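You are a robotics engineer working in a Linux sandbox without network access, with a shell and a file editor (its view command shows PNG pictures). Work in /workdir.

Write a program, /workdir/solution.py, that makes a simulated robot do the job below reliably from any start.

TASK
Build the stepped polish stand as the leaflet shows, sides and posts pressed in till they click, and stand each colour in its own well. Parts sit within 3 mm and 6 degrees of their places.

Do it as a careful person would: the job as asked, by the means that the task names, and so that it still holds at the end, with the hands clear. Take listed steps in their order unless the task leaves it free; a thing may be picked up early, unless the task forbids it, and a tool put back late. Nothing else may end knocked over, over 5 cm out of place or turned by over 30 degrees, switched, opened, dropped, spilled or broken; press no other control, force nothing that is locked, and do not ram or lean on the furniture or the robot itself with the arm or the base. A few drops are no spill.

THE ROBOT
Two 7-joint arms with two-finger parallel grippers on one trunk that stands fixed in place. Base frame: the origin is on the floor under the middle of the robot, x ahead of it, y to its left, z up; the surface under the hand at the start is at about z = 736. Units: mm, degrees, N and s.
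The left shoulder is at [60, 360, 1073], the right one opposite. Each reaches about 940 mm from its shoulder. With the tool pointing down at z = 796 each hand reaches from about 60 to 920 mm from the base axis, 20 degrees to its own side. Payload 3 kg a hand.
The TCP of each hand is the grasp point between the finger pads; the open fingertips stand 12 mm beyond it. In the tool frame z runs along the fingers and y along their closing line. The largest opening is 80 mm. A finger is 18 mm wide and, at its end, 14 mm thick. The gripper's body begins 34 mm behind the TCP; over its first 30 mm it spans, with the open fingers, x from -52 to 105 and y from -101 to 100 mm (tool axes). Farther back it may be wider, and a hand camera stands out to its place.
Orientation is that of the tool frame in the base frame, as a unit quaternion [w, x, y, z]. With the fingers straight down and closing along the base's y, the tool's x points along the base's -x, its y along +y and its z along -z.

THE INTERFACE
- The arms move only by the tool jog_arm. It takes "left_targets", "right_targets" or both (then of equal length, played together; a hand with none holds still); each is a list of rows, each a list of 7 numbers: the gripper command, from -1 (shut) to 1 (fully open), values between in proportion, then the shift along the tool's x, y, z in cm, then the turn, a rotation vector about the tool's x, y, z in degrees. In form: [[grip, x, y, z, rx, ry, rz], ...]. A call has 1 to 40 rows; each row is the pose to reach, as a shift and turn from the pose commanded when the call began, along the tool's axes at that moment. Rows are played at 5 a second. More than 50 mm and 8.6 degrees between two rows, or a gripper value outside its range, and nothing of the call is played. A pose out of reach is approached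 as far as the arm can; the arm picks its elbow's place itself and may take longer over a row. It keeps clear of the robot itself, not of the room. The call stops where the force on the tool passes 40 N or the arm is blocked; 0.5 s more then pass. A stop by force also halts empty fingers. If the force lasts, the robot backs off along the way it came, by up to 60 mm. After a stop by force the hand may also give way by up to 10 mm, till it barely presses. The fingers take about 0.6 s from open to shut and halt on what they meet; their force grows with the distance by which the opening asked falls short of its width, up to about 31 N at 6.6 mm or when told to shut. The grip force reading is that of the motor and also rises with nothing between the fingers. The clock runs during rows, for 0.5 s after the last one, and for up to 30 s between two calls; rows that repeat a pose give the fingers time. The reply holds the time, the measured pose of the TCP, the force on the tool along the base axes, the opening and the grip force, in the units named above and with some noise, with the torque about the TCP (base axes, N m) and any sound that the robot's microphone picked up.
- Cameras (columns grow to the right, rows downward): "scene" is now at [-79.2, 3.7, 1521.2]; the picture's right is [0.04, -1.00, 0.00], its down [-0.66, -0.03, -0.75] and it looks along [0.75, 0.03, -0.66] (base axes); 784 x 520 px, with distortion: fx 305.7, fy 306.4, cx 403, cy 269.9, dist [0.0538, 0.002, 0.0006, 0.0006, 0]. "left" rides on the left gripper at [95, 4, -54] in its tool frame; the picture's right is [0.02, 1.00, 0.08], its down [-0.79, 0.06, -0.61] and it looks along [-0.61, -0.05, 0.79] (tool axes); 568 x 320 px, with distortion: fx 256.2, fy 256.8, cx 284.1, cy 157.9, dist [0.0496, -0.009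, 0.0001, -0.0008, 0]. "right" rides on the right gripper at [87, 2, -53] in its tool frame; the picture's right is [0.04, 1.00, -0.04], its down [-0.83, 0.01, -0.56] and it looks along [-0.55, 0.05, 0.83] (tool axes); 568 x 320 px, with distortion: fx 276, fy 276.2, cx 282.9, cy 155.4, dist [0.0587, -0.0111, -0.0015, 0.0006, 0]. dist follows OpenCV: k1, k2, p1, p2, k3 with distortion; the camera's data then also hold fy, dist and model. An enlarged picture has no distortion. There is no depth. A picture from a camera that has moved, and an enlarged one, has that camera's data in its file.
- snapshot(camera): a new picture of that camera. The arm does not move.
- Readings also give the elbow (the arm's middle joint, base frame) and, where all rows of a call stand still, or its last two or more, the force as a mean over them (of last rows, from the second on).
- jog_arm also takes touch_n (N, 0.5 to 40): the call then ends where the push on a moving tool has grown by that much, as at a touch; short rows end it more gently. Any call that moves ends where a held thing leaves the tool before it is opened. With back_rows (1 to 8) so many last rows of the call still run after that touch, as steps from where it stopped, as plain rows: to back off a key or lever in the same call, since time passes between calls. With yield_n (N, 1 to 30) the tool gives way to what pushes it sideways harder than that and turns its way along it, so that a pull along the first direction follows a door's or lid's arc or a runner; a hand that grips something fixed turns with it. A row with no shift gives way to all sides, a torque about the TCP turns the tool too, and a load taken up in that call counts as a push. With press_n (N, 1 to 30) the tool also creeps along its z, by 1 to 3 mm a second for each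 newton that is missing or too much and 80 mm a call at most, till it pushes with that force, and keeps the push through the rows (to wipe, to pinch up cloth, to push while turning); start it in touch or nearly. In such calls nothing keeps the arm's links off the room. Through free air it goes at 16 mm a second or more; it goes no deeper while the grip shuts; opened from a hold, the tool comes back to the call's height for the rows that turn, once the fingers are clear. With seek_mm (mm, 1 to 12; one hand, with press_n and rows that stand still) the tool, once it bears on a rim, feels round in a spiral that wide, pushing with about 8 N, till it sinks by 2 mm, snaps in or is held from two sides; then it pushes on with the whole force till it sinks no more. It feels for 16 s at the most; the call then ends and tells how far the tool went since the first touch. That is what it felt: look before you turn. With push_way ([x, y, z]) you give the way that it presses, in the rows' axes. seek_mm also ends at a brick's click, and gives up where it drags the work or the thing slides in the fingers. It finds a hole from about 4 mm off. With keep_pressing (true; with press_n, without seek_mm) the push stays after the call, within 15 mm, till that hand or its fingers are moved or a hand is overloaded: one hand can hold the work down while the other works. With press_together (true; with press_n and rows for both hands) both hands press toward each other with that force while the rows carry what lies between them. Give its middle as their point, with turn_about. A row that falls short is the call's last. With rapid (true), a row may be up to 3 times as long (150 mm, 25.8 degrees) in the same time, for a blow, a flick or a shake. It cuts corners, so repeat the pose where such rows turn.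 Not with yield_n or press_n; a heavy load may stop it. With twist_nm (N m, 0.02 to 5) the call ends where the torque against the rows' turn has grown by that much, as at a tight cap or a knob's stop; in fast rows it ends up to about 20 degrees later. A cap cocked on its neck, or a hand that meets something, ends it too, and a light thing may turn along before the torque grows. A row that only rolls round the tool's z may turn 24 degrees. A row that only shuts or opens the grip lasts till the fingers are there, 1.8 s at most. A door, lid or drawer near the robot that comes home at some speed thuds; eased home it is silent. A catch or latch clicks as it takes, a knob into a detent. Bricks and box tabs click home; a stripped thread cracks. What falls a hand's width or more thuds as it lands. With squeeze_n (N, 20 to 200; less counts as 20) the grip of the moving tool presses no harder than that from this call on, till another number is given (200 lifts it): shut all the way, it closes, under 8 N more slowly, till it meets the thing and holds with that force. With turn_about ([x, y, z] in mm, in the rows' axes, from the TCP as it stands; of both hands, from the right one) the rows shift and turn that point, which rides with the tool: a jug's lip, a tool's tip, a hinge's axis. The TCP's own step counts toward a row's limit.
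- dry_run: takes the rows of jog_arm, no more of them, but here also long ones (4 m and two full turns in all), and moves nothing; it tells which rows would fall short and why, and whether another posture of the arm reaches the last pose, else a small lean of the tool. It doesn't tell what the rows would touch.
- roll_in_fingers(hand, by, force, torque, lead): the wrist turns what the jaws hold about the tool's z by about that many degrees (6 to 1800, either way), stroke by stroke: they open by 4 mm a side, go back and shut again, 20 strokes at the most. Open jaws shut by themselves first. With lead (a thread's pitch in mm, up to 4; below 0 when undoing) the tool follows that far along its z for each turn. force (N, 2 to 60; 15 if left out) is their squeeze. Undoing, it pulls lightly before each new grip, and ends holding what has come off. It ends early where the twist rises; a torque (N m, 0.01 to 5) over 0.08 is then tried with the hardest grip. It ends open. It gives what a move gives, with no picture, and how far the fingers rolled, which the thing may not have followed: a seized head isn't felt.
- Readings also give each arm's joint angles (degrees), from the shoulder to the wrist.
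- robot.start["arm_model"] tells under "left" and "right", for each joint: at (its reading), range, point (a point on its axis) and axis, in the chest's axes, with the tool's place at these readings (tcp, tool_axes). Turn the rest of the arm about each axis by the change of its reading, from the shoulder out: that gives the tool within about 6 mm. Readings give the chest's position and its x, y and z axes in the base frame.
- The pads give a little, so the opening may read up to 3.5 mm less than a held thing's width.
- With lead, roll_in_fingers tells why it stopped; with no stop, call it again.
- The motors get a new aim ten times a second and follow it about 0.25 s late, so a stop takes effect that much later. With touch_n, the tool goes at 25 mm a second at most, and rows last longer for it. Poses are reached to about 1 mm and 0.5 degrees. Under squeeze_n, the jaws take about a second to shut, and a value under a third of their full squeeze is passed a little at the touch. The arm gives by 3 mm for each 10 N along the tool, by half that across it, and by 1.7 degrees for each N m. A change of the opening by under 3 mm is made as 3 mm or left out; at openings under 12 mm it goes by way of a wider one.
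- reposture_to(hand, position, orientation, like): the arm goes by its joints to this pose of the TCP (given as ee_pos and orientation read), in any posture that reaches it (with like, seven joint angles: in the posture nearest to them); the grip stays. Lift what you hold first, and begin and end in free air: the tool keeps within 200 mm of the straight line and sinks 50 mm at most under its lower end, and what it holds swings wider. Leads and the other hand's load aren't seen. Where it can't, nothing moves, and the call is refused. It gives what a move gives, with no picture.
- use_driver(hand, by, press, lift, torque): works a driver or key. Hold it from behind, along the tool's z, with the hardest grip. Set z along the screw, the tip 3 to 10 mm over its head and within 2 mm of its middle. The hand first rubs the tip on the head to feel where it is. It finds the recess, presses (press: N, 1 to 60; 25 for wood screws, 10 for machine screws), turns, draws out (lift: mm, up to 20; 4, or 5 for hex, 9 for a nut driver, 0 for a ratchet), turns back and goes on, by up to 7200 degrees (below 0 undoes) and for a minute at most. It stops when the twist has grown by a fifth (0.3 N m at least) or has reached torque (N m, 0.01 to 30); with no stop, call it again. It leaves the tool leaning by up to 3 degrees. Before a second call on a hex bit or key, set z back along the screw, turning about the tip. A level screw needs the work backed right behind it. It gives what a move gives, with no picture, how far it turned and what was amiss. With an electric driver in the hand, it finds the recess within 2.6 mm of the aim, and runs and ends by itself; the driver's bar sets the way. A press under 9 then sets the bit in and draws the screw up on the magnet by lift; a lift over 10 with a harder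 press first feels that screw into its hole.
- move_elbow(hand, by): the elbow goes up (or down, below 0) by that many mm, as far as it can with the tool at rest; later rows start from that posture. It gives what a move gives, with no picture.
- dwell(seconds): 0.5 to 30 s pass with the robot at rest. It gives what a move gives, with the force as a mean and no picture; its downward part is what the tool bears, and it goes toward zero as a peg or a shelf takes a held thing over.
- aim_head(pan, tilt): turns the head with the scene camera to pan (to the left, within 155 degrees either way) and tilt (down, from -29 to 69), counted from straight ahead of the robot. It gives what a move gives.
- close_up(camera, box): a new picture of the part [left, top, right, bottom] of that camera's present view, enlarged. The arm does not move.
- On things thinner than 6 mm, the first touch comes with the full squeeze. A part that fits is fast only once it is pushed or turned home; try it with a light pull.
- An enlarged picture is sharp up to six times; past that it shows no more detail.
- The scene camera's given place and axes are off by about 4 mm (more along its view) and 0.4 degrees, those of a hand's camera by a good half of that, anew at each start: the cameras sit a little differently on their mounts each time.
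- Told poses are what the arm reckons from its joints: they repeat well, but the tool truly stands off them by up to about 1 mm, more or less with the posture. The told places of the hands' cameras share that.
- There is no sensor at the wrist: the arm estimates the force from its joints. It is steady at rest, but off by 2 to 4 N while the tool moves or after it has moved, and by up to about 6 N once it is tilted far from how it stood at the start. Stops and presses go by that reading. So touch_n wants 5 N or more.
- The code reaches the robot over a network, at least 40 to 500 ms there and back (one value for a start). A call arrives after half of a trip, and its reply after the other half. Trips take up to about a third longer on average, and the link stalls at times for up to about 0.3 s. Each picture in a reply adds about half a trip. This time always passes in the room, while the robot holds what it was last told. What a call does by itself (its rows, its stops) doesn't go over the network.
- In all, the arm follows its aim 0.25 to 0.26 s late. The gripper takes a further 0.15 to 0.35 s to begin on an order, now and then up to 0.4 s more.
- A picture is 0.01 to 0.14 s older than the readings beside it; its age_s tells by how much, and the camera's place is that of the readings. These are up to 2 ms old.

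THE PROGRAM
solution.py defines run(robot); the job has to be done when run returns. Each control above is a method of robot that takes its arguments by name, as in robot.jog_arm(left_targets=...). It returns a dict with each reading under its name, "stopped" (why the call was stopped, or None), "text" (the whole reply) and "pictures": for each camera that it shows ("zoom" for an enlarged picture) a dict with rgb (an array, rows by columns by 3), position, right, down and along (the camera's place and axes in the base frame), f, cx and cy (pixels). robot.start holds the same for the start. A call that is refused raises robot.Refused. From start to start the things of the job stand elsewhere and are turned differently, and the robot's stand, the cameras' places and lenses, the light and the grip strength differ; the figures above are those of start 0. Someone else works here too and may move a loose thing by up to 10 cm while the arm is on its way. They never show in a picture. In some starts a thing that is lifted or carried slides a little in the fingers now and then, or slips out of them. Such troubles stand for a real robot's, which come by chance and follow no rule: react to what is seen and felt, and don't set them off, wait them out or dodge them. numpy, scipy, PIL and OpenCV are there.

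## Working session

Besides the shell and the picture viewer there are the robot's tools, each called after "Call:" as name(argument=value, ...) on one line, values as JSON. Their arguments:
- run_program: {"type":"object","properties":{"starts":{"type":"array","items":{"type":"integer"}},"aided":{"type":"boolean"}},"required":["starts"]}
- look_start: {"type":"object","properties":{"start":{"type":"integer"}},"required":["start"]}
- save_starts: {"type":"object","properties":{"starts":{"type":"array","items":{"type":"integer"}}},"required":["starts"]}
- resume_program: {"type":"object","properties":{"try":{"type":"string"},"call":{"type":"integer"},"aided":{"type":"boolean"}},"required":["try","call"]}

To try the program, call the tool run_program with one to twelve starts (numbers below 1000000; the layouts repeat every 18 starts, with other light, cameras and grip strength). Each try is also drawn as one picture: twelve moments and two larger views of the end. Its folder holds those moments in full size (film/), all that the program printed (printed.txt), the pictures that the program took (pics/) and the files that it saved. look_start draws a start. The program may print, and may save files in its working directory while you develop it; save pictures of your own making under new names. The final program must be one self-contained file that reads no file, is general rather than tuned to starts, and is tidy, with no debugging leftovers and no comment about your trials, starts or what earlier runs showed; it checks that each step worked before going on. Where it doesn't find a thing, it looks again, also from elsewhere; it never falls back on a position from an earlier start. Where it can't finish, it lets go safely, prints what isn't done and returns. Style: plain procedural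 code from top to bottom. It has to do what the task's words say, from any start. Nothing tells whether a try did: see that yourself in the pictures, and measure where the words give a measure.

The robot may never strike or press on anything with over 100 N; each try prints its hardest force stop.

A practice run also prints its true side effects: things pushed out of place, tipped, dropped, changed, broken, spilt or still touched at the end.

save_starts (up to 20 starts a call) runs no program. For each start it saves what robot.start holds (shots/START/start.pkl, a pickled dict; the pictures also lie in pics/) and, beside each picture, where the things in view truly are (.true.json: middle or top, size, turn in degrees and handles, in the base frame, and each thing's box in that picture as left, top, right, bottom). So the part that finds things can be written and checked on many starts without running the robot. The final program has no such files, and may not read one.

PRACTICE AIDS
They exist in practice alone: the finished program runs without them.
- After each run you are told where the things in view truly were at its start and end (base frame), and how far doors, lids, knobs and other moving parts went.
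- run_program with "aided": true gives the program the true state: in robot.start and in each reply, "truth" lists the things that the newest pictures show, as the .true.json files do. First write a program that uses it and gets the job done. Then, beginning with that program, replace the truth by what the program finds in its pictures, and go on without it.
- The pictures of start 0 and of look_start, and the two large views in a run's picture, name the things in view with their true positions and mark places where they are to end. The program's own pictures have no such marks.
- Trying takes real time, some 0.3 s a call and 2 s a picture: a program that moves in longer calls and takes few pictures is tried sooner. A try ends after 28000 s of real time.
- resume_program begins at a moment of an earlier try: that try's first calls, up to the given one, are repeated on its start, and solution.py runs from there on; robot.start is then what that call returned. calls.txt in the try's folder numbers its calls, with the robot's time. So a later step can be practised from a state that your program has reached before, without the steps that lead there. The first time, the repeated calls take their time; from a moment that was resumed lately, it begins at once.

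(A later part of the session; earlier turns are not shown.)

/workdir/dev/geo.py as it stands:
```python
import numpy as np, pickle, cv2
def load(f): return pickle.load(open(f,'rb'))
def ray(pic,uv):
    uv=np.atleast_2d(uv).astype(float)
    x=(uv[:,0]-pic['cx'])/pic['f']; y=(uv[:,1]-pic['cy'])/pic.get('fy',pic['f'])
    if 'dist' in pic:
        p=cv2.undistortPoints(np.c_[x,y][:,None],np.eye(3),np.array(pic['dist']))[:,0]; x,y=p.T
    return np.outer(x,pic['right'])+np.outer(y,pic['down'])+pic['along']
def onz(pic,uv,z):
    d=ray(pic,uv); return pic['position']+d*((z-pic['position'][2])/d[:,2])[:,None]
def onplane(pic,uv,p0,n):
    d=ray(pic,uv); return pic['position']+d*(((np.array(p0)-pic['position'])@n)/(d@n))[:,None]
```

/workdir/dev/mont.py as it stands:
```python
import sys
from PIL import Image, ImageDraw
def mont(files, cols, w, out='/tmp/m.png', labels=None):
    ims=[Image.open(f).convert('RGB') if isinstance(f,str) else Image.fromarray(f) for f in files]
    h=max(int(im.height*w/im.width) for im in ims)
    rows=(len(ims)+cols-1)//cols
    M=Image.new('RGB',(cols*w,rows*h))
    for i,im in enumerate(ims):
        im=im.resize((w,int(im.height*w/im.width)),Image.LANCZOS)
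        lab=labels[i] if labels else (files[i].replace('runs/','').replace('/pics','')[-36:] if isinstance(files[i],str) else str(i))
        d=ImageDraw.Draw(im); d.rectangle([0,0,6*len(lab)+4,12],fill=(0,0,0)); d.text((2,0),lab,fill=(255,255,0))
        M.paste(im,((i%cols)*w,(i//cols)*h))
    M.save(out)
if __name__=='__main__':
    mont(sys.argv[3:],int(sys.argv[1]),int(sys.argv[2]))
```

View /tmp/m1.png

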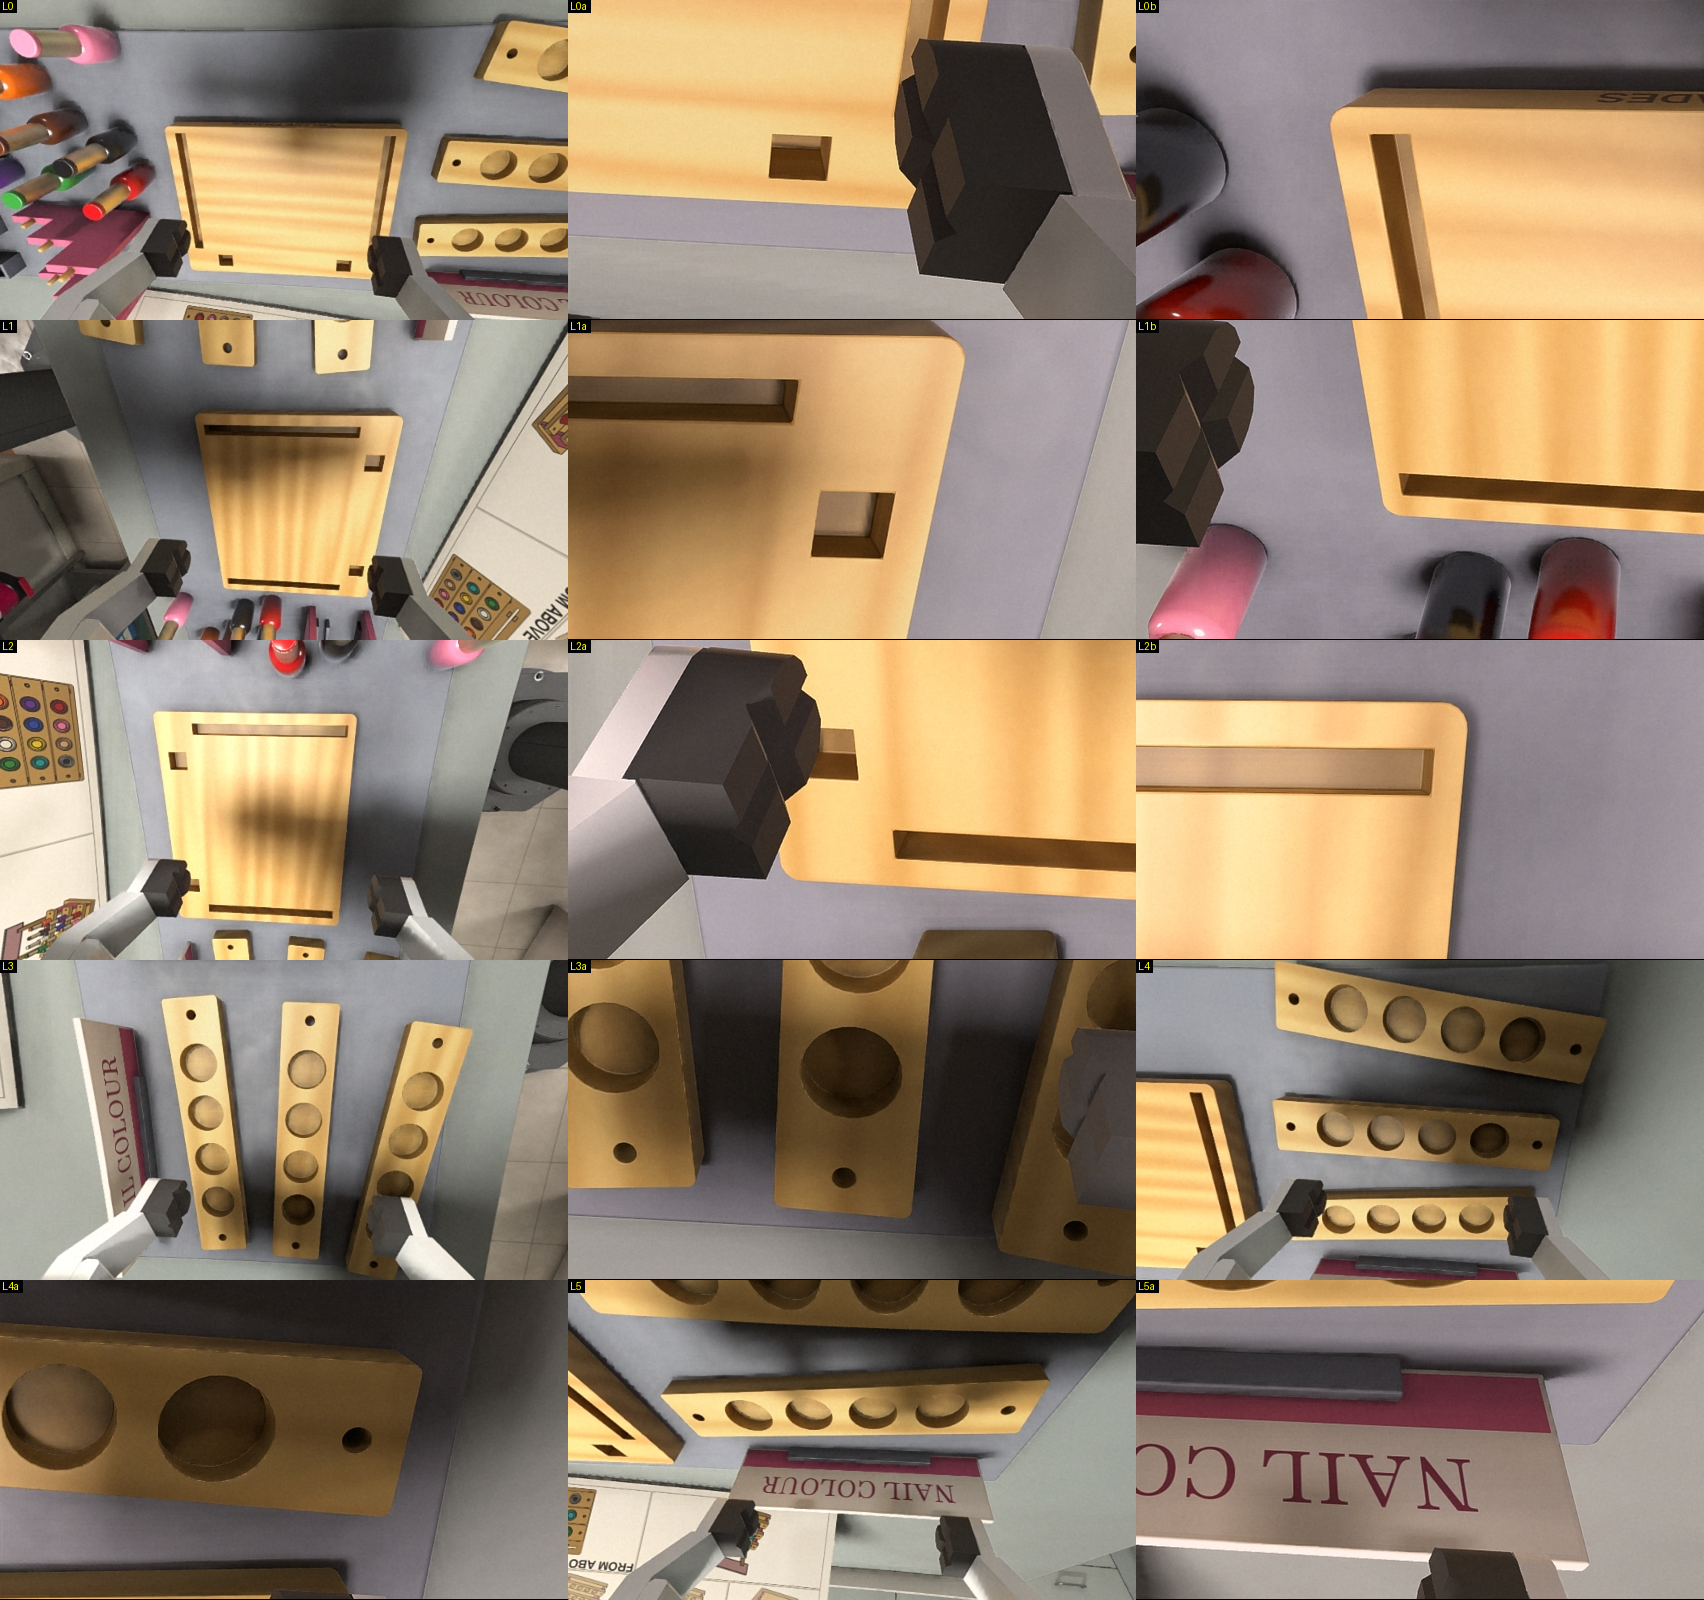

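View /tmp/m2.png

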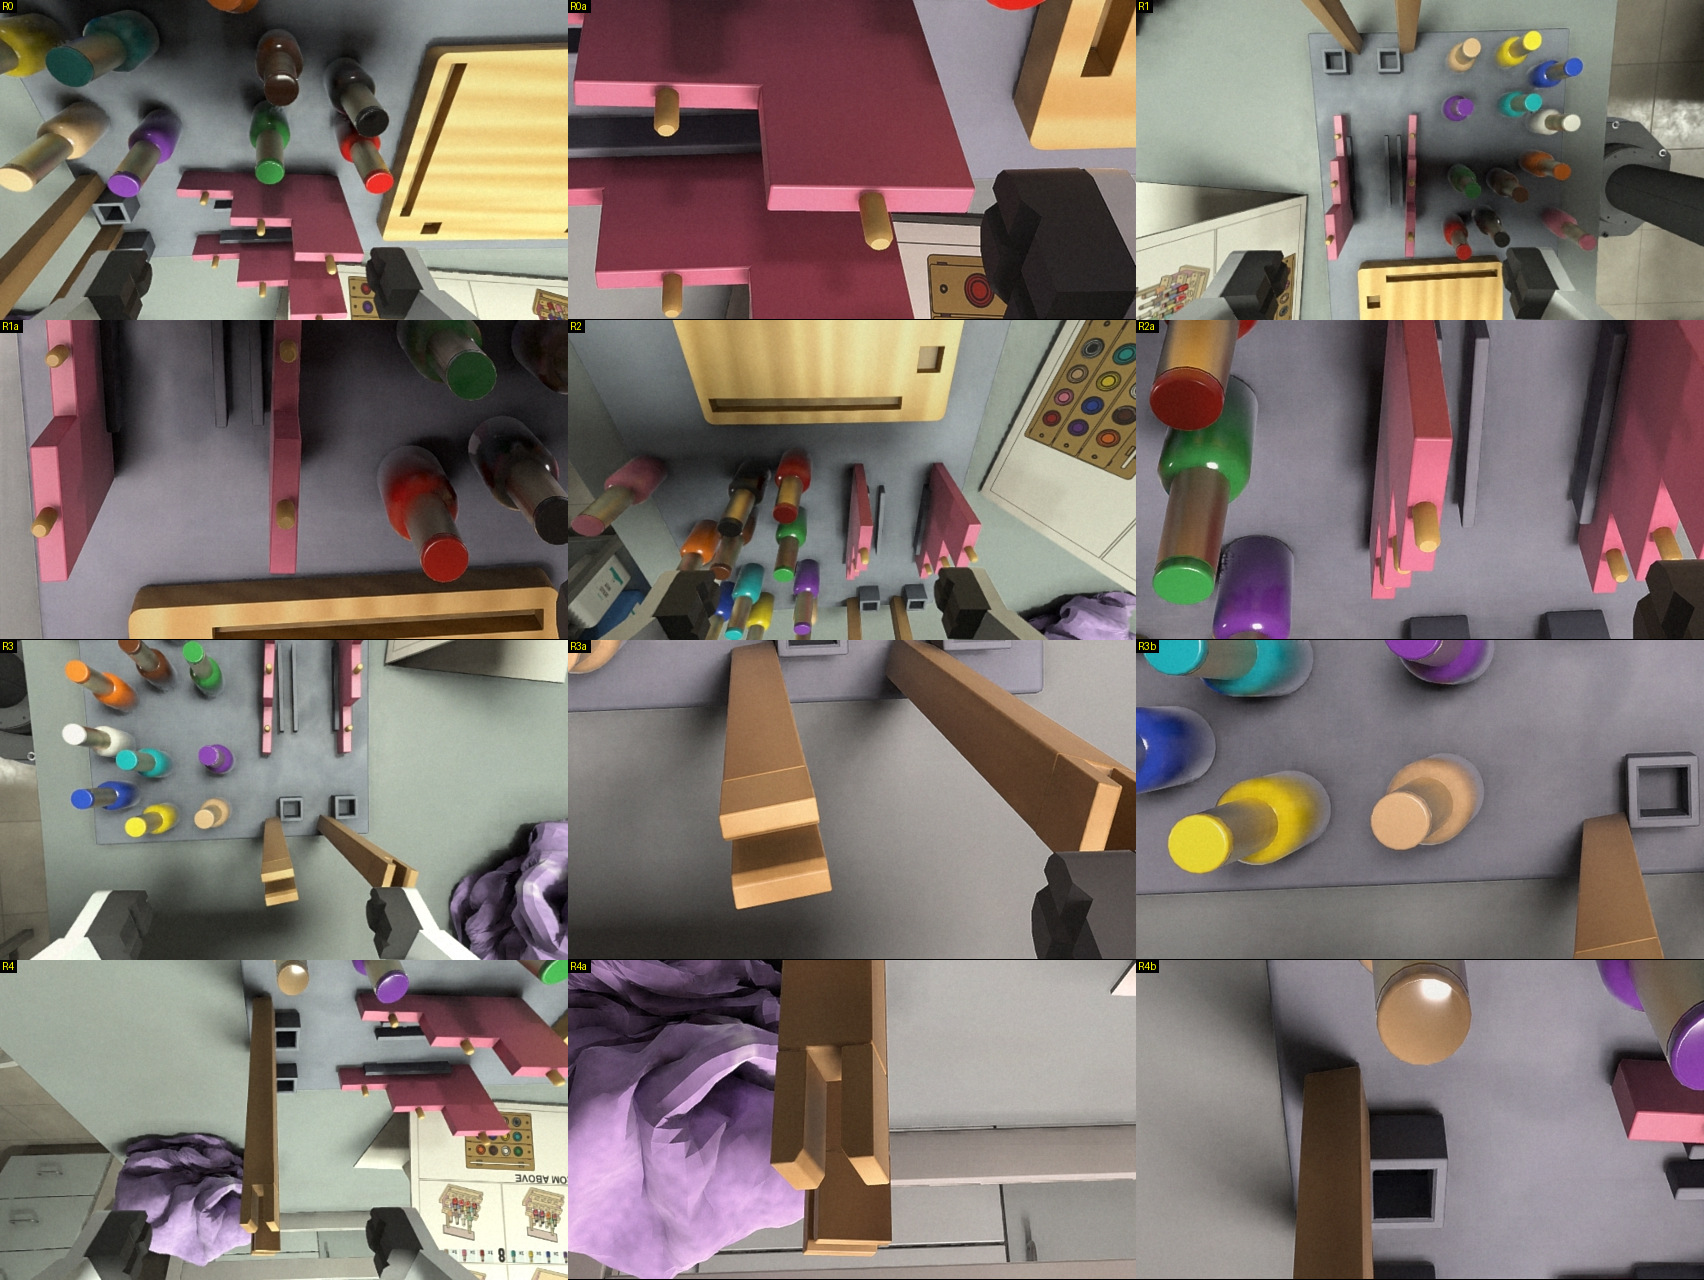

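View /tmp/m3.png

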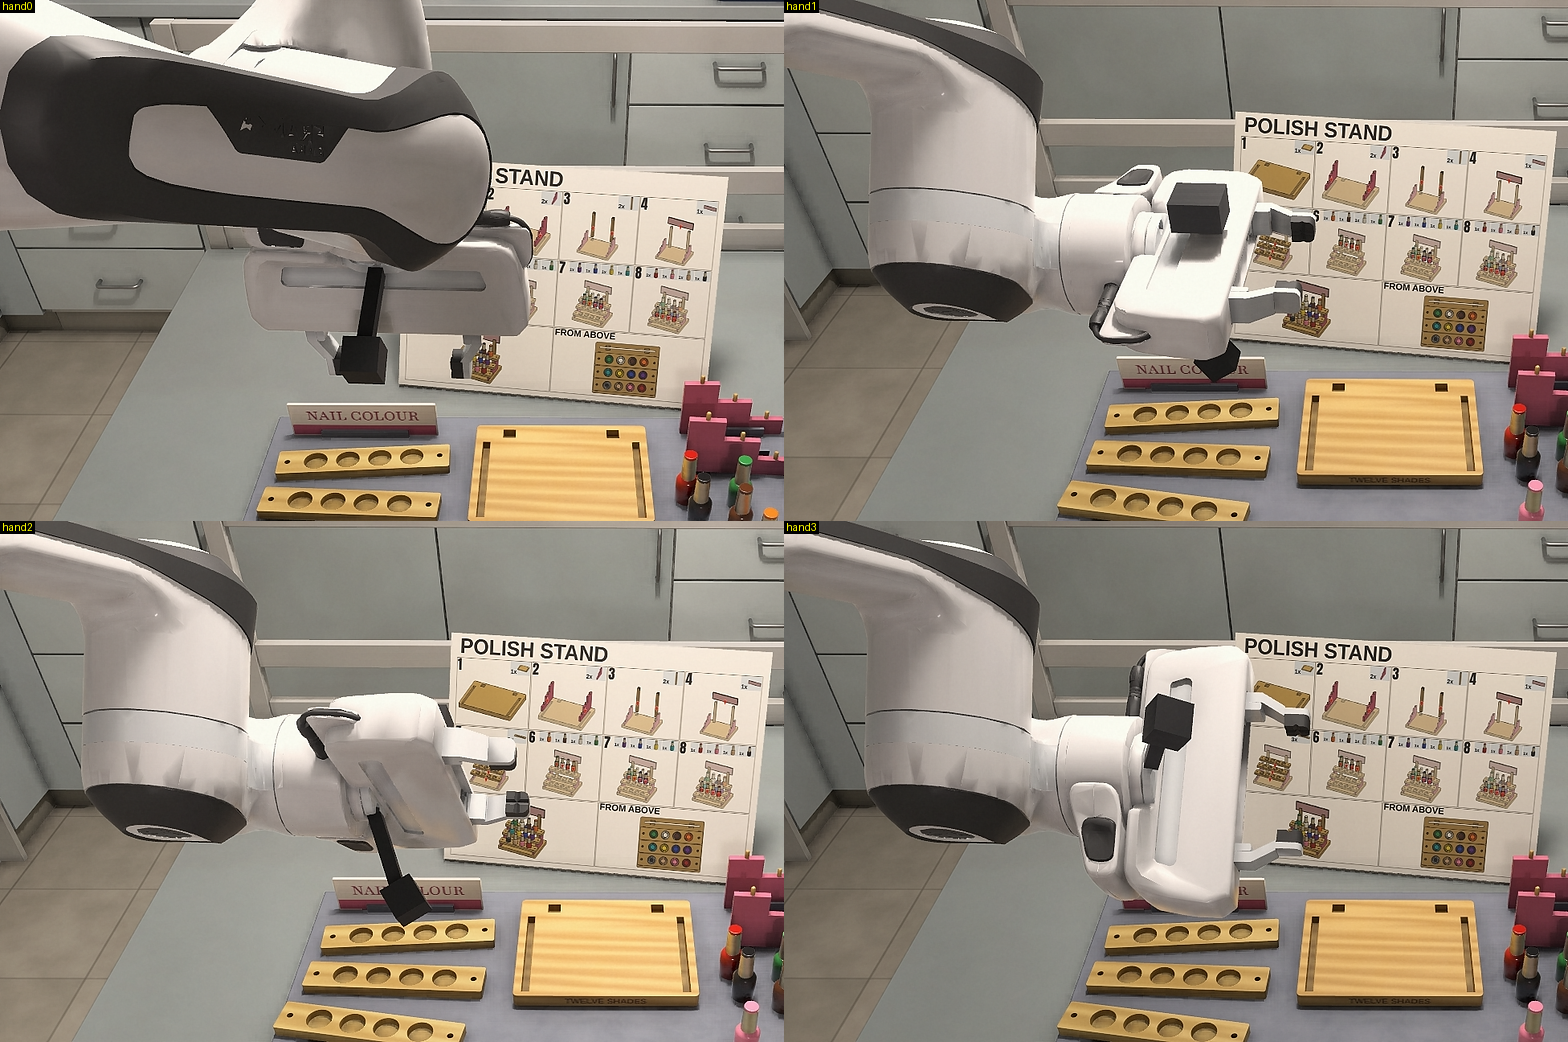

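```bash
cd /workdir/dev && cat > meas.py <<'EOF'
import numpy as np, cv2, glob, os, sys, pickle
from scipy.spatial.transform import Rotation as Rot
from scipy.optimize import least_squares
from geo import load
from mont import mont
np.set_printoptions(precision=2,suppress=True,linewidth=200)
D='../runs/005_start0/'
X,Y,Z=np.eye(3)
def seg(a,b,n1,n2,n):
    a,b=np.array(a,float),np.array(b,float); t=np.linspace(.08,.92,n)[:,None]
    return np.c_[a+(b-a)*t,np.tile(np.r_[(b-a)/np.linalg.norm(b-a),n1,n2],(n,1))]
def rect(x0,x1,y0,y1,z,sg,nx,ny,up=Z):
    return [seg([x0,y0,z],[x1,y0,z],up,-sg*Y,nx),seg([x0,y1,z],[x1,y1,z],up,sg*Y,nx),seg([x0,y0,z],[x0,y1,z],up,-sg*X,ny),seg([x1,y0,z],[x1,y1,z],up,sg*X,ny)]
def circ(x,y,z,r,sg,n):
    a=np.arange(n)*2*np.pi/n; c,s,o=np.cos(a),np.sin(a),0*a
    return np.c_[x+r*c,y+r*s,z+o,-s,c,o,o,o,o+1,sg*c,sg*s,o]
def verts(x0,x1,y0,y1,z0,z1,n):
    return [seg([x,y,z0],[x,y,z1],sx*X,sy*Y,n) for x,sx in((x0,-1),(x1,1)) for y,sy in((y0,-1),(y1,1))]
def base(p):
    E=rect(-p['bL']/2,p['bL']/2,-p['bW']/2,p['bW']/2,p['bH'],1,30,30)+rect(-p['bL']/2,p['bL']/2,-p['bW']/2,p['bW']/2,0,1,10,10,-Z)
    for s in(-1,1):
        E+=rect(p['gx']-p['gl']/2,p['gx']+p['gl']/2,s*p['gy']-p['gw']/2,s*p['gy']+p['gw']/2,p['bH'],-1,25,5)
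        E+=rect(p['sx']-p['sa']/2,p['sx']+p['sa']/2,s*p['sy']-p['sb']/2,s*p['sy']+p['sb']/2,p['bH'],-1,6,6)
    return np.vstack(E)
def ledge(p):
    E=rect(-p['lW']/2,p['lW']/2,-p['lL']/2,p['lL']/2,p['lH'],1,10,30)+rect(-p['lW']/2,p['lW']/2,-p['lL']/2,p['lL']/2,0,1,4,10,-Z)
    E+=[circ(0,k*p['wp'],p['lH'],p['wr'],-1,24) for k in(-1.5,-.5,.5,1.5)]+[circ(0,k*p['hy'],p['lH'],p['hr'],-1,12) for k in(-1,1)]
    return np.vstack(E)
def side(p):
    t=p['dT']/2; xs=[-p['dL']/2,p['dx1'],p['dx2'],p['dL']/2]; hs=[0,p['h1'],p['h2'],p['h3']]; E=[]
    for i in range(3):
        r=rect(xs[i],xs[i+1],-t,t,hs[i+1],1,12,4); E+=r[:3] if i<2 else r
        E+=verts(xs[i],0,-t,t,hs[i],hs[i+1],8)[:2]
    E+=verts(0,xs[3],-t,t,0,hs[3],20)[2:]+rect(xs[0],xs[3],-t,t,0,1,12,3,-Z)
    return np.vstack(E)
def post(p):
    a=p['pa']/2; b=p['pb']/2
    E=verts(-a,a,-b,b,15,p['pH'],30)+rect(-a,-p['pt'],-b,b,p['pH'],1,2,6)+rect(p['pt'],a,-b,b,p['pH'],1,2,6)
    E+=[seg([sx*p['ps']/2,sy*b,p['pd']],[sx*p['ps']/2,sy*b,p['pH']-3],sy*Y,sy*Y,6) for sx in(-1,1) for sy in(-1,1)]
    E+=[seg([-p['ps']/2,sy*b,p['pd']],[p['ps']/2,sy*b,p['pd']],sy*Y,sy*Y,4) for sy in(-1,1)]
    return np.vstack(E)
def sign(p):
    a=p['nT']/2; b=p['nL']/2
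    return np.vstack(verts(-a,a,-b,b,0,p['nH'],12)+rect(-a,a,-b,b,p['nH'],1,3,30))
def bottle(p): return circ(0,0,p['oH'],p['or'],1,24)
P=dict(bL=172,bW=213.5,bH=19.5,gx=-12.5,gl=132.5,gy=93.2,gw=9,sx=70,sy=65.3,sa=15.3,sb=15.5,lW=41,lL=210,lH=13,wp=39.2,wr=14.6,hy=93.2,hr=3.3,dT=8,dL=131.5,dx1=-22,dx2=22,h1=24,h2=51,h3=79,pa=15,pb=15,pH=168,pt=4.5,ps=6,pd=152,nT=5,nL=186,nH=50,oH=71,z=743)
P['or']=7.8
things={'base':(base,748.5,33.5,2.3),'l0':(ledge,613,293,-7),'l1':(ledge,692,281,0),'l2':(ledge,768,280,7),'sign':(sign,829,291,2),'s0':(side,778,-183,90),'s1':(side,854,-182,92),'p0':(post,787,-327,100),'p1':(post,845,-323,0)}
for t in load(D+'L0.pkl')['reading']['truth']:
    if 'tester' in t['name']: things[t['name'][:4]]=(bottle,t['centre'][0],t['centre'][1],0)
for k,(f,x,y,a) in things.items(): P[k+'_x'],P[k+'_y'],P[k+'_a']=x,y,a
pics={os.path.basename(f)[:-4]:load(f) for f in sorted(glob.glob(D+'[LR]*.pkl'))}
for i in (1,2,3): pics[f'S{i}']=dict(load(f'../runs/002_start0/z{i}.pkl'),cam='scene')
sig={k:3. for k in P}
for c in('left','right','scene'):
    for i in range(6): P[f'{c}{i}']=0; sig[f'{c}{i}']=4 if i<3 else .5
for k in pics:
    if len(k)==2 and k[0]!='S':
        for i in range(3): P[f'{k}_{i}']=0; sig[f'{k}_{i}']=.3
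P0=dict(P)
if os.path.exists('/tmp/P.pkl'): P.update(load('/tmp/P.pkl'))
for k,p in pics.items(): p['im']=cv2.GaussianBlur(np.sqrt(p['rgb'].astype(np.float32)*255),(0,0),.8)
def cam(k,P):
    p=pics[k]; R=np.c_[p['right'],p['down'],p['along']]; e=np.array([P[p['cam']+str(i)] for i in range(6)])
    o=np.array([P.get(f'{k[:2]}_{i}',0) for i in range(3)])
    return p['position']+R@e[:3]+o, R@Rot.from_rotvec(e[3:],degrees=True).as_matrix()
def proj(k,C,Q):
    p=pics[k]; d=(Q-C[0])@C[1]; x=d[:,0]/d[:,2]; y=d[:,1]/d[:,2]
    if 'dist' in p:
        k1,k2,p1,p2,k3=p['dist']; r2=np.minimum(x*x+y*y,3); g=1+k1*r2+k2*r2*r2
        x,y=x*g+2*p1*x*y+p2*(r2+2*x*x),y*g+p1*(r2+2*y*y)+2*p2*x*y
    return np.c_[p['cx']+p['f']*x+P['du'],p['cy']+p.get('fy',p['f'])*y+P['dv']]
for k in('du','dv'): P.setdefault(k,0); P0[k]=0; sig[k]=1
def world(n,P):
    E=things[n][0](P); R=Rot.from_euler('z',P[n+'_a'],degrees=True).as_matrix()
    E=(E.reshape(-1,4,3)@R.T); E[:,0]+=[P[n+'_x'],P[n+'_y'],P['z']]; return E
def use(n,k):
    if k[0]=='L': return n in('base','l0','l1','l2','sign')
    if k[0]=='R': return n not in('l0','l1','l2','sign')
    return True
def match(P,mm,names):
    M=[]
    for n in names:
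        E=world(n,P)
        for k,p in pics.items():
            if not use(n,k): continue
            C=cam(k,P); v=C[0]-E[:,0]; dist=np.linalg.norm(v,axis=1); v/=dist[:,None]
            uv=proj(k,C,E[:,0]); t=proj(k,C,E[:,0]+.1*E[:,1])-uv; t/=np.linalg.norm(t,axis=1)[:,None]; nr=np.c_[-t[:,1],t[:,0]]
            H,W=p['im'].shape[:2]
            ok=(((E[:,2]*v).sum(1)>.05)|((E[:,3]*v).sum(1)>.05))&(uv>4).all(1)&(uv<[W-5,H-5]).all(1)&(-v@C[1][:,2]>.3)
            i=np.flatnonzero(ok)
            if len(i)<3: continue
            sc=p['f']/dist[i]; rr=np.maximum(mm*sc,2); K=int(rr.max())+2; s=np.arange(-K,K+.1,.5)
            g=(uv[i,None]+nr[i,None]*s[None,:,None]).astype(np.float32); a=cv2.remap(p['im'],g[...,0],g[...,1],cv2.INTER_CUBIC,borderMode=cv2.BORDER_REPLICATE)
            G=np.linalg.norm(a[:,2:]-a[:,:-2],axis=2); s=s[1:-1]
            pk=(G[:,1:-1]>=G[:,2:])&(G[:,1:-1]>G[:,:-2]); w=G[:,1:-1]*pk*np.exp(-(s[1:-1]/rr[:,None])**2)*(abs(s[1:-1])<=rr[:,None]); j=w.argmax(1)+1; r=np.arange(len(i))
            off=s[j]+.25*(G[r,j-1]-G[r,j+1])/(G[r,j-1]-2*G[r,j]+G[r,j+1]-1e-6); good=(w.max(1)>4)
            M.append((n,k,i[good],(uv[i]+nr[i]*off[:,None])[good],nr[i][good],np.hypot(.3,.08*sc[good])))
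    return M
def solve(P,M,keys,fs):
    def res(x):
        Q=dict(P); Q.update(zip(keys,x)); W={n:world(n,Q)[:,0] for n in {m[0] for m in M}}; C={k:cam(k,Q) for k in pics}
        r=np.concatenate([((proj(k,C[k],W[n][i])-uv)*nr).sum(1)/sg for n,k,i,uv,nr,sg in M])
        r=np.sign(r)*fs*np.sqrt(np.log1p((r/fs)**2))
        return np.r_[r/3,[(Q[k]-P0[k])/sig[k] for k in keys]]
    o=least_squares(res,[P[k] for k in keys],max_nfev=6,diff_step=None,x_scale=1.0); P.update(zip(keys,o.x)); print(len(o.fun),np.median(abs(o.fun))*3)
def draw(P,ks,cols=3):
    ims=[]
    for k in ks:
        im=cv2.resize(pics[k]['rgb'],None,fx=2,fy=2); C=cam(k,P)
        for n in things:
            E=world(n,P); v=C[0]-E[:,0]; ok=(((E[:,2]*v).sum(1)>0)|((E[:,3]*v).sum(1)>0))&(-v@C[1][:,2]>10)
            for u in proj(k,C,E[ok,0]): cv2.circle(im,tuple(np.clip((u+.5)*2-.5,-99,9999).round().astype(int).tolist()),2,(0,255,0),-1)
        ims.append(im)
    mont(ims,cols,568,'/tmp/m.png',ks)
if __name__=='__main__':
    posek=[k for k in P if k[-2:] in('_x','_y','_a') or k[:4] in('left','righ','scen') or k=='z']
    easy=[n for n in things if things[n][0] in(ledge,base,bottle)]
    for mm in(6,4,3,2): solve(P,match(P,mm,easy),posek,mm*3)
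    for mm in(5,3,2): solve(P,match(P,mm,[n for n in things if n not in easy]),[k for k in posek if k[:2] in('s0','s1','p0','p1','si')],mm*3)
    for mm in(2,1.5,1,.7,.5): solve(P,match(P,mm,things),list(P),mm*2)
    pickle.dump(P,open('/tmp/P.pkl','wb'))
    print({k:round(float(v),2) for k,v in P.items() if not(k.endswith('_a') and abs(v)<.05)})
    draw(P,['L1','L1a','L3a','L5a','R0a','R1a','R3a','R4a','S1'])
EOF
rm -f /tmp/P.pkl; time python3 meas.py
```

```text
6694 2.442915461479494
6890 1.3251967191956573
6866 1.2088498613378873
6834 1.1604797295375222
3825 4.935114226450802
3803 2.7317042589091627
3692 2.111251119707254
10610 0.7495553999192701
10577 0.6988637531834903
10547 0.6564906662797699
10504 0.6229681747369648
10499 0.5732638679520505
{'bL': 171.41, 'bW': 214.22, 'bH': 18.13, 'gx': -13.07, 'gl': 132.37, 'gy': 93.19, 'gw': 9.36, 'sx': 68.97, 'sy': 65.32, 'sa': 15.62, 'sb': 15.76, 'lW': 40.96, 'lL': 210.65, 'lH': 12.58, 'wp': 39.18, 'wr': 14.38, 'hy': 93.29, 'hr': 3.37, 'dT': 8.15, 'dL': 131.02, 'dx1': -21.66, 'dx2': 22.09, 'h1': 23.47, 'h2': 51.57, 'h3': 79.69, 'pa': 13.56, 'pb': 15.13, 'pH': 169.81, 'pt': 4.09, 'ps': 10.74, 'pd': 148.5, 'nT': 4.76, 'nL': 185.87, 'nH': 49.76, 'oH': 70.04, 'z': 743.05, 'or': 7.74, 'base_x': 750.71, 'base_y': 35.43, 'base_a': 2.46, 'l0_x': 612.2, 'l0_y': 293.57, 'l0_a': -6.81, 'l1_x': 691.09, 'l1_y': 281.77, 'l1_a': -0.15, 'l2_x': 767.29, 'l2_y': 280.25, 'l2_a': 6.52, 'sign_x': 828.25, 'sign_y': 290.81, 'sign_a': 2.4, 's0_x': 780.52, 's0_y': -181.3, 's0_a': 88.63, 's1_x': 855.29, 's1_y': -179.33, 's1_a': 92.54, 'p0_x': 786.89, 'p0_y': -322.62, 'p0_a': 101.25, 'p1_x': 842.27, 'p1_y': -319.23, 'p1_a': -12.75, 'blac_x': 691.72, 'blac_y': -127.2, 'beig_x': 729.65, 'beig_y': -305.44, 'pink_x': 606.87, 'pink_y': -124.35, 'red _x':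 728.9, 'red _y': -114.49, 'teal_x': 671.01, 'teal_y': -259.26, 'yell_x': 676.58, 'yell_y': -312.04, 'blue_x': 637.83, 'blue_y': -290.23, 'purp_x': 733.16, 'purp_y': -254.21, 'gree_x': 722.65, 'gree_y': -176.55, 'whit_x': 633.92, 'whit_y': -241.04, 'brow_x': 676.24, 'brow_y': -172.18, 'oran_x': 638.44, 'oran_y': -195.02, 'left0': 2.48, 'left1': 0.62, 'left2': -2.97, 'left3': -0.09, 'left4': 0.04, 'left5': -0.01, 'right0': -0.69, 'right1': -1.4, 'right2': -0.91, 'right3': 0.19, 'right4': 0.36, 'right5': 0.02, 'scene0': -0.13, 'scene1': -2.55, 'scene2': 2.05, 'scene3': -0.25, 'scene4': 0.18, 'scene5': -0.16, 'L0_0': 0.07, 'L0_1': -0.58, 'L0_2': 0.21, 'L1_0': 0.09, 'L1_1': -0.17, 'L1_2': 0.17, 'L2_0': -0.29, 'L2_1': -0.39, 'L2_2': -0.11, 'L3_0': 0.19, 'L3_1': 0.09, 'L3_2': -0.31, 'L4_0': -0.21, 'L4_1': 0.2, 'L4_2': 0.09, 'L5_0': 0.17, 'L5_1': 0.19, 'L5_2': 0.1, 'R0_0': -0.14, 'R0_1': 0.04, 'R0_2': 0.03, 'R1_0': 0.21, 'R1_1': 0.11, 'R1_2': -0.03, 'R2_0': -0.34, 'R2_1': 0.32, 'R2_2': -0.11, 'R3_0': 0.23, 'R3_1': -0.17, 'R3_2': -0.28, 'R4_0': -0.01, 'R4_1': 0.27, 'R4_2': 0.23, 'du': 0.0, 'dv': 0.0}
real	1m23.866s
user	1m34.628s
sys	0m0.793s
```

View /tmp/m.png

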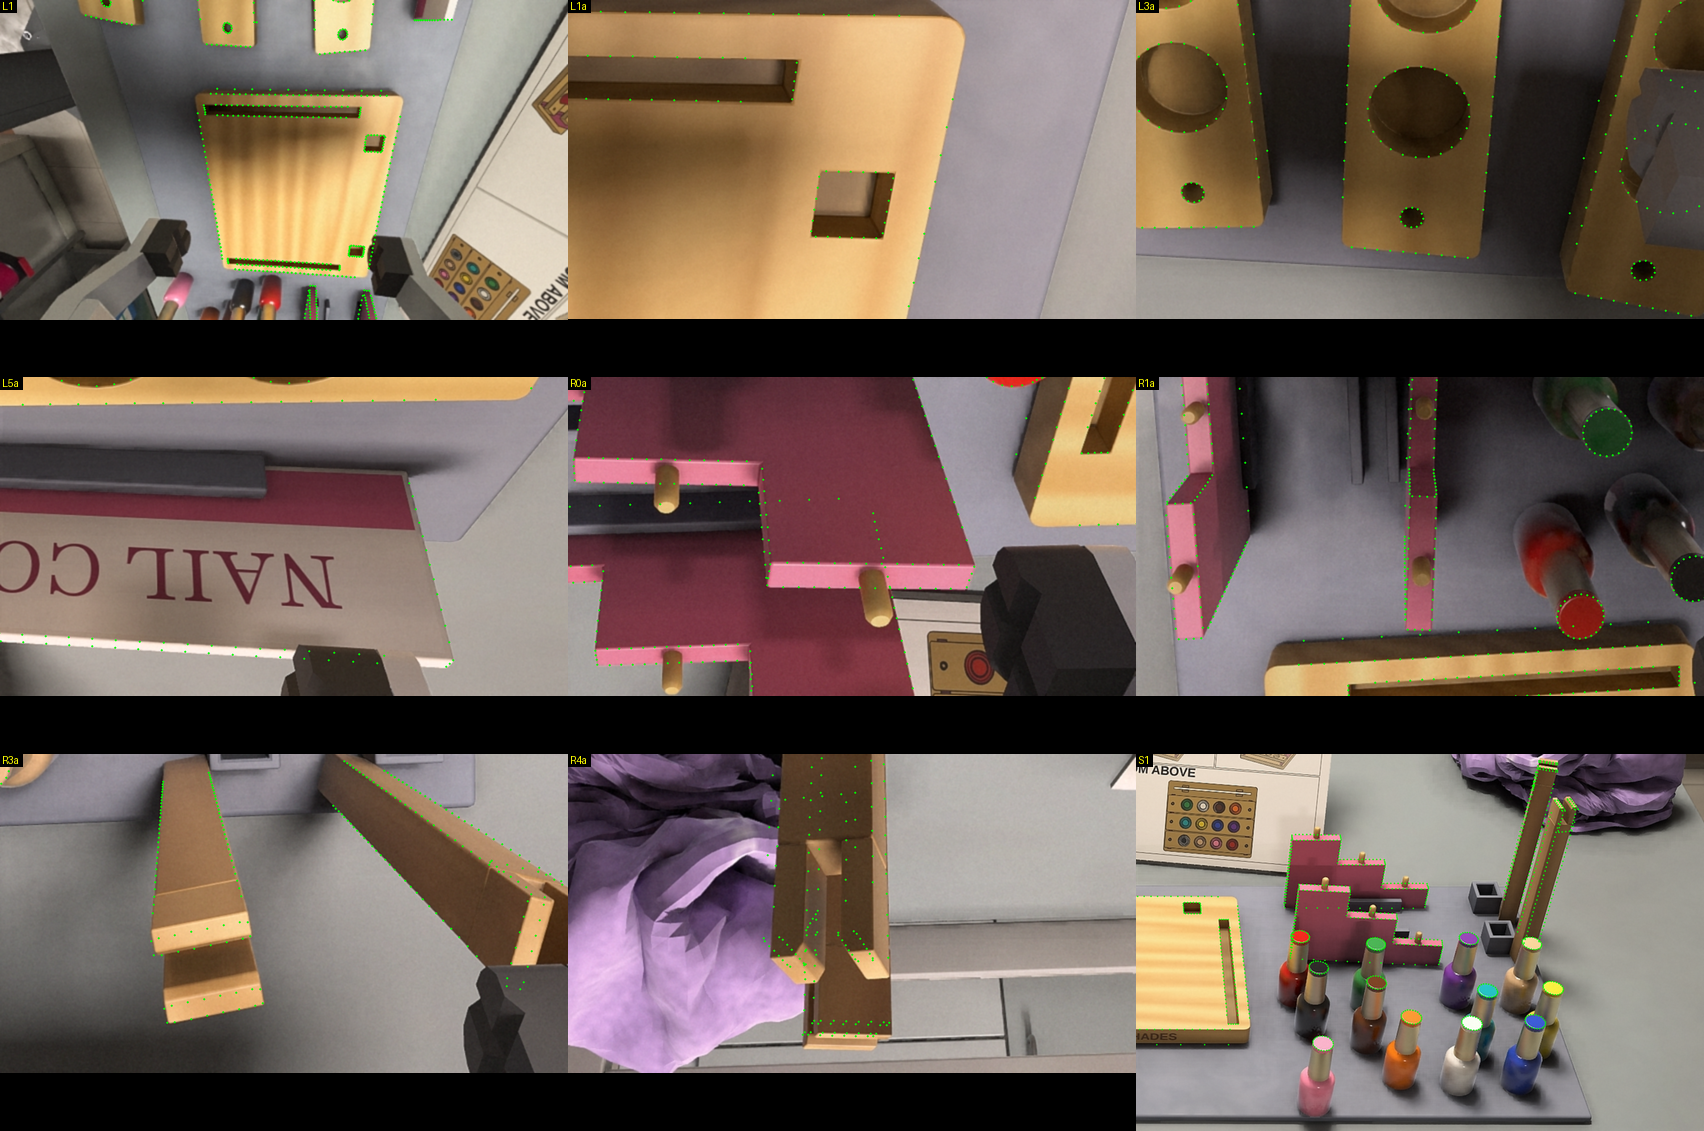

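```bash
cd /workdir/dev && sed -i "s/Q=dict(P); Q.update(zip(keys,x));/Q=P; Q.update(zip(keys,x));/" meas.py && cat > meas2.py <<'EOF'
from meas import *
P.update(pa=14.9,pb=14.9,ps=5.6,pt=4.8,pd=153)
for mm in(2,1,.6): solve(P,match(P,mm,['p0','p1']),['p0_x','p0_y','p0_a','p1_x','p1_y','p1_a','pH'],mm*2)
for mm in(.6,.5): solve(P,match(P,mm,things),list(P),mm*2)
print({k:round(float(P[k]),2) for k in 'pa pb pH pt ps pd du dv z bH gy gw gl sa sb dT dL h1 h2 h3 lH wr hr nH oH p0_x p0_y p0_a'.split()})
pickle.dump(P,open('/tmp/P2.pkl','wb'))
s=.932
def ortho(k,n,o,u,v,ur,vr,res=14):
    R=Rot.from_euler('z',P[n+'_a'],degrees=True).as_matrix(); t=np.array([P[n+'_x'],P[n+'_y'],P['z']])
    res=560/(ur[1]-ur[0])
    U,V=np.meshgrid(np.arange(*ur,1/res),np.arange(vr[1],vr[0],-1/res))
    Q=(np.array(o)+U[...,None]*u+V[...,None]*v)*s@R.T+t
    g=proj(k,cam(k,P),Q.reshape(-1,3)).reshape(*U.shape,2).astype(np.float32)
    im=cv2.remap(pics[k]['rgb'],g[...,0],g[...,1],cv2.INTER_CUBIC); im=(np.sqrt(im/255.)*255).astype(np.uint8); ov=im.copy()
    for a in range(int(np.ceil(ur[0]/5))*5,ur[1],5):
        x=int(round((a-ur[0])*res)); cv2.line(ov,(x,0),(x,9999),(0,0,255),1); cv2.putText(im,str(a),(x+1,im.shape[0]-4),0,.35,(0,0,0))
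    for a in range(int(np.ceil(vr[0]/5))*5,vr[1],5):
        y=int(round((vr[1]-a)*res)); cv2.line(ov,(0,y),(9999,y),(0,0,255),1); cv2.putText(im,str(a),(2,y-1),0,.35,(0,0,0))
    return cv2.addWeighted(im,.75,ov,.25,0)
ims=[ortho('R4a','p0',[0,8,0],X,Z,(-20,20),(157,187)),ortho('R0a','s0',[0,0,0],X,Z,(20,75),(65,106)),ortho('R0a','s0',[0,0,0],X,Z,(-27,28),(35,76)),
ortho('L1a','base',[0,70-8.4,0],X,Z,(54,94),(-4,26)),ortho('L1a','base',[0,95,0],X,Z,(25,65),(-4,26)),ortho('L3a','l1',[0,63+15.5,0],X,Z,(-20,20),(-8,22)),
ortho('S1','oran',[0,0,0],np.array([.26,.966,0]),Z,(-55,55),(0,82)),ortho('R1','base',[0,0,12],X,Y,(-20,160),(-410,-275)),ortho('L5a','sign',[-2.5,0,0],Y,Z,(30,110),(-3,57))]
mont(ims,3,560)
EOF
python3 meas2.py
```

```text
1253 1.4436482815078586
1155 1.0790840545994802
1176 0.9600579486803118
10669 0.5144588950082832
10694 0.4991166201538327
{'pa': 14.6, 'pb': 14.69, 'pH': 169.97, 'pt': 4.6, 'ps': 5.41, 'pd': 152.86, 'du': -0.34, 'dv': -0.43, 'z': 743.08, 'bH': 18.07, 'gy': 93.2, 'gw': 9.37, 'gl': 132.49, 'sa': 15.72, 'sb': 15.73, 'dT': 8.18, 'dL': 130.96, 'h1': 23.38, 'h2': 51.39, 'h3': 79.47, 'lH': 12.57, 'wr': 14.38, 'hr': 3.4, 'nH': 49.72, 'oH': 69.89, 'p0_x': 786.74, 'p0_y': -320.85, 'p0_a': 100.52}
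```

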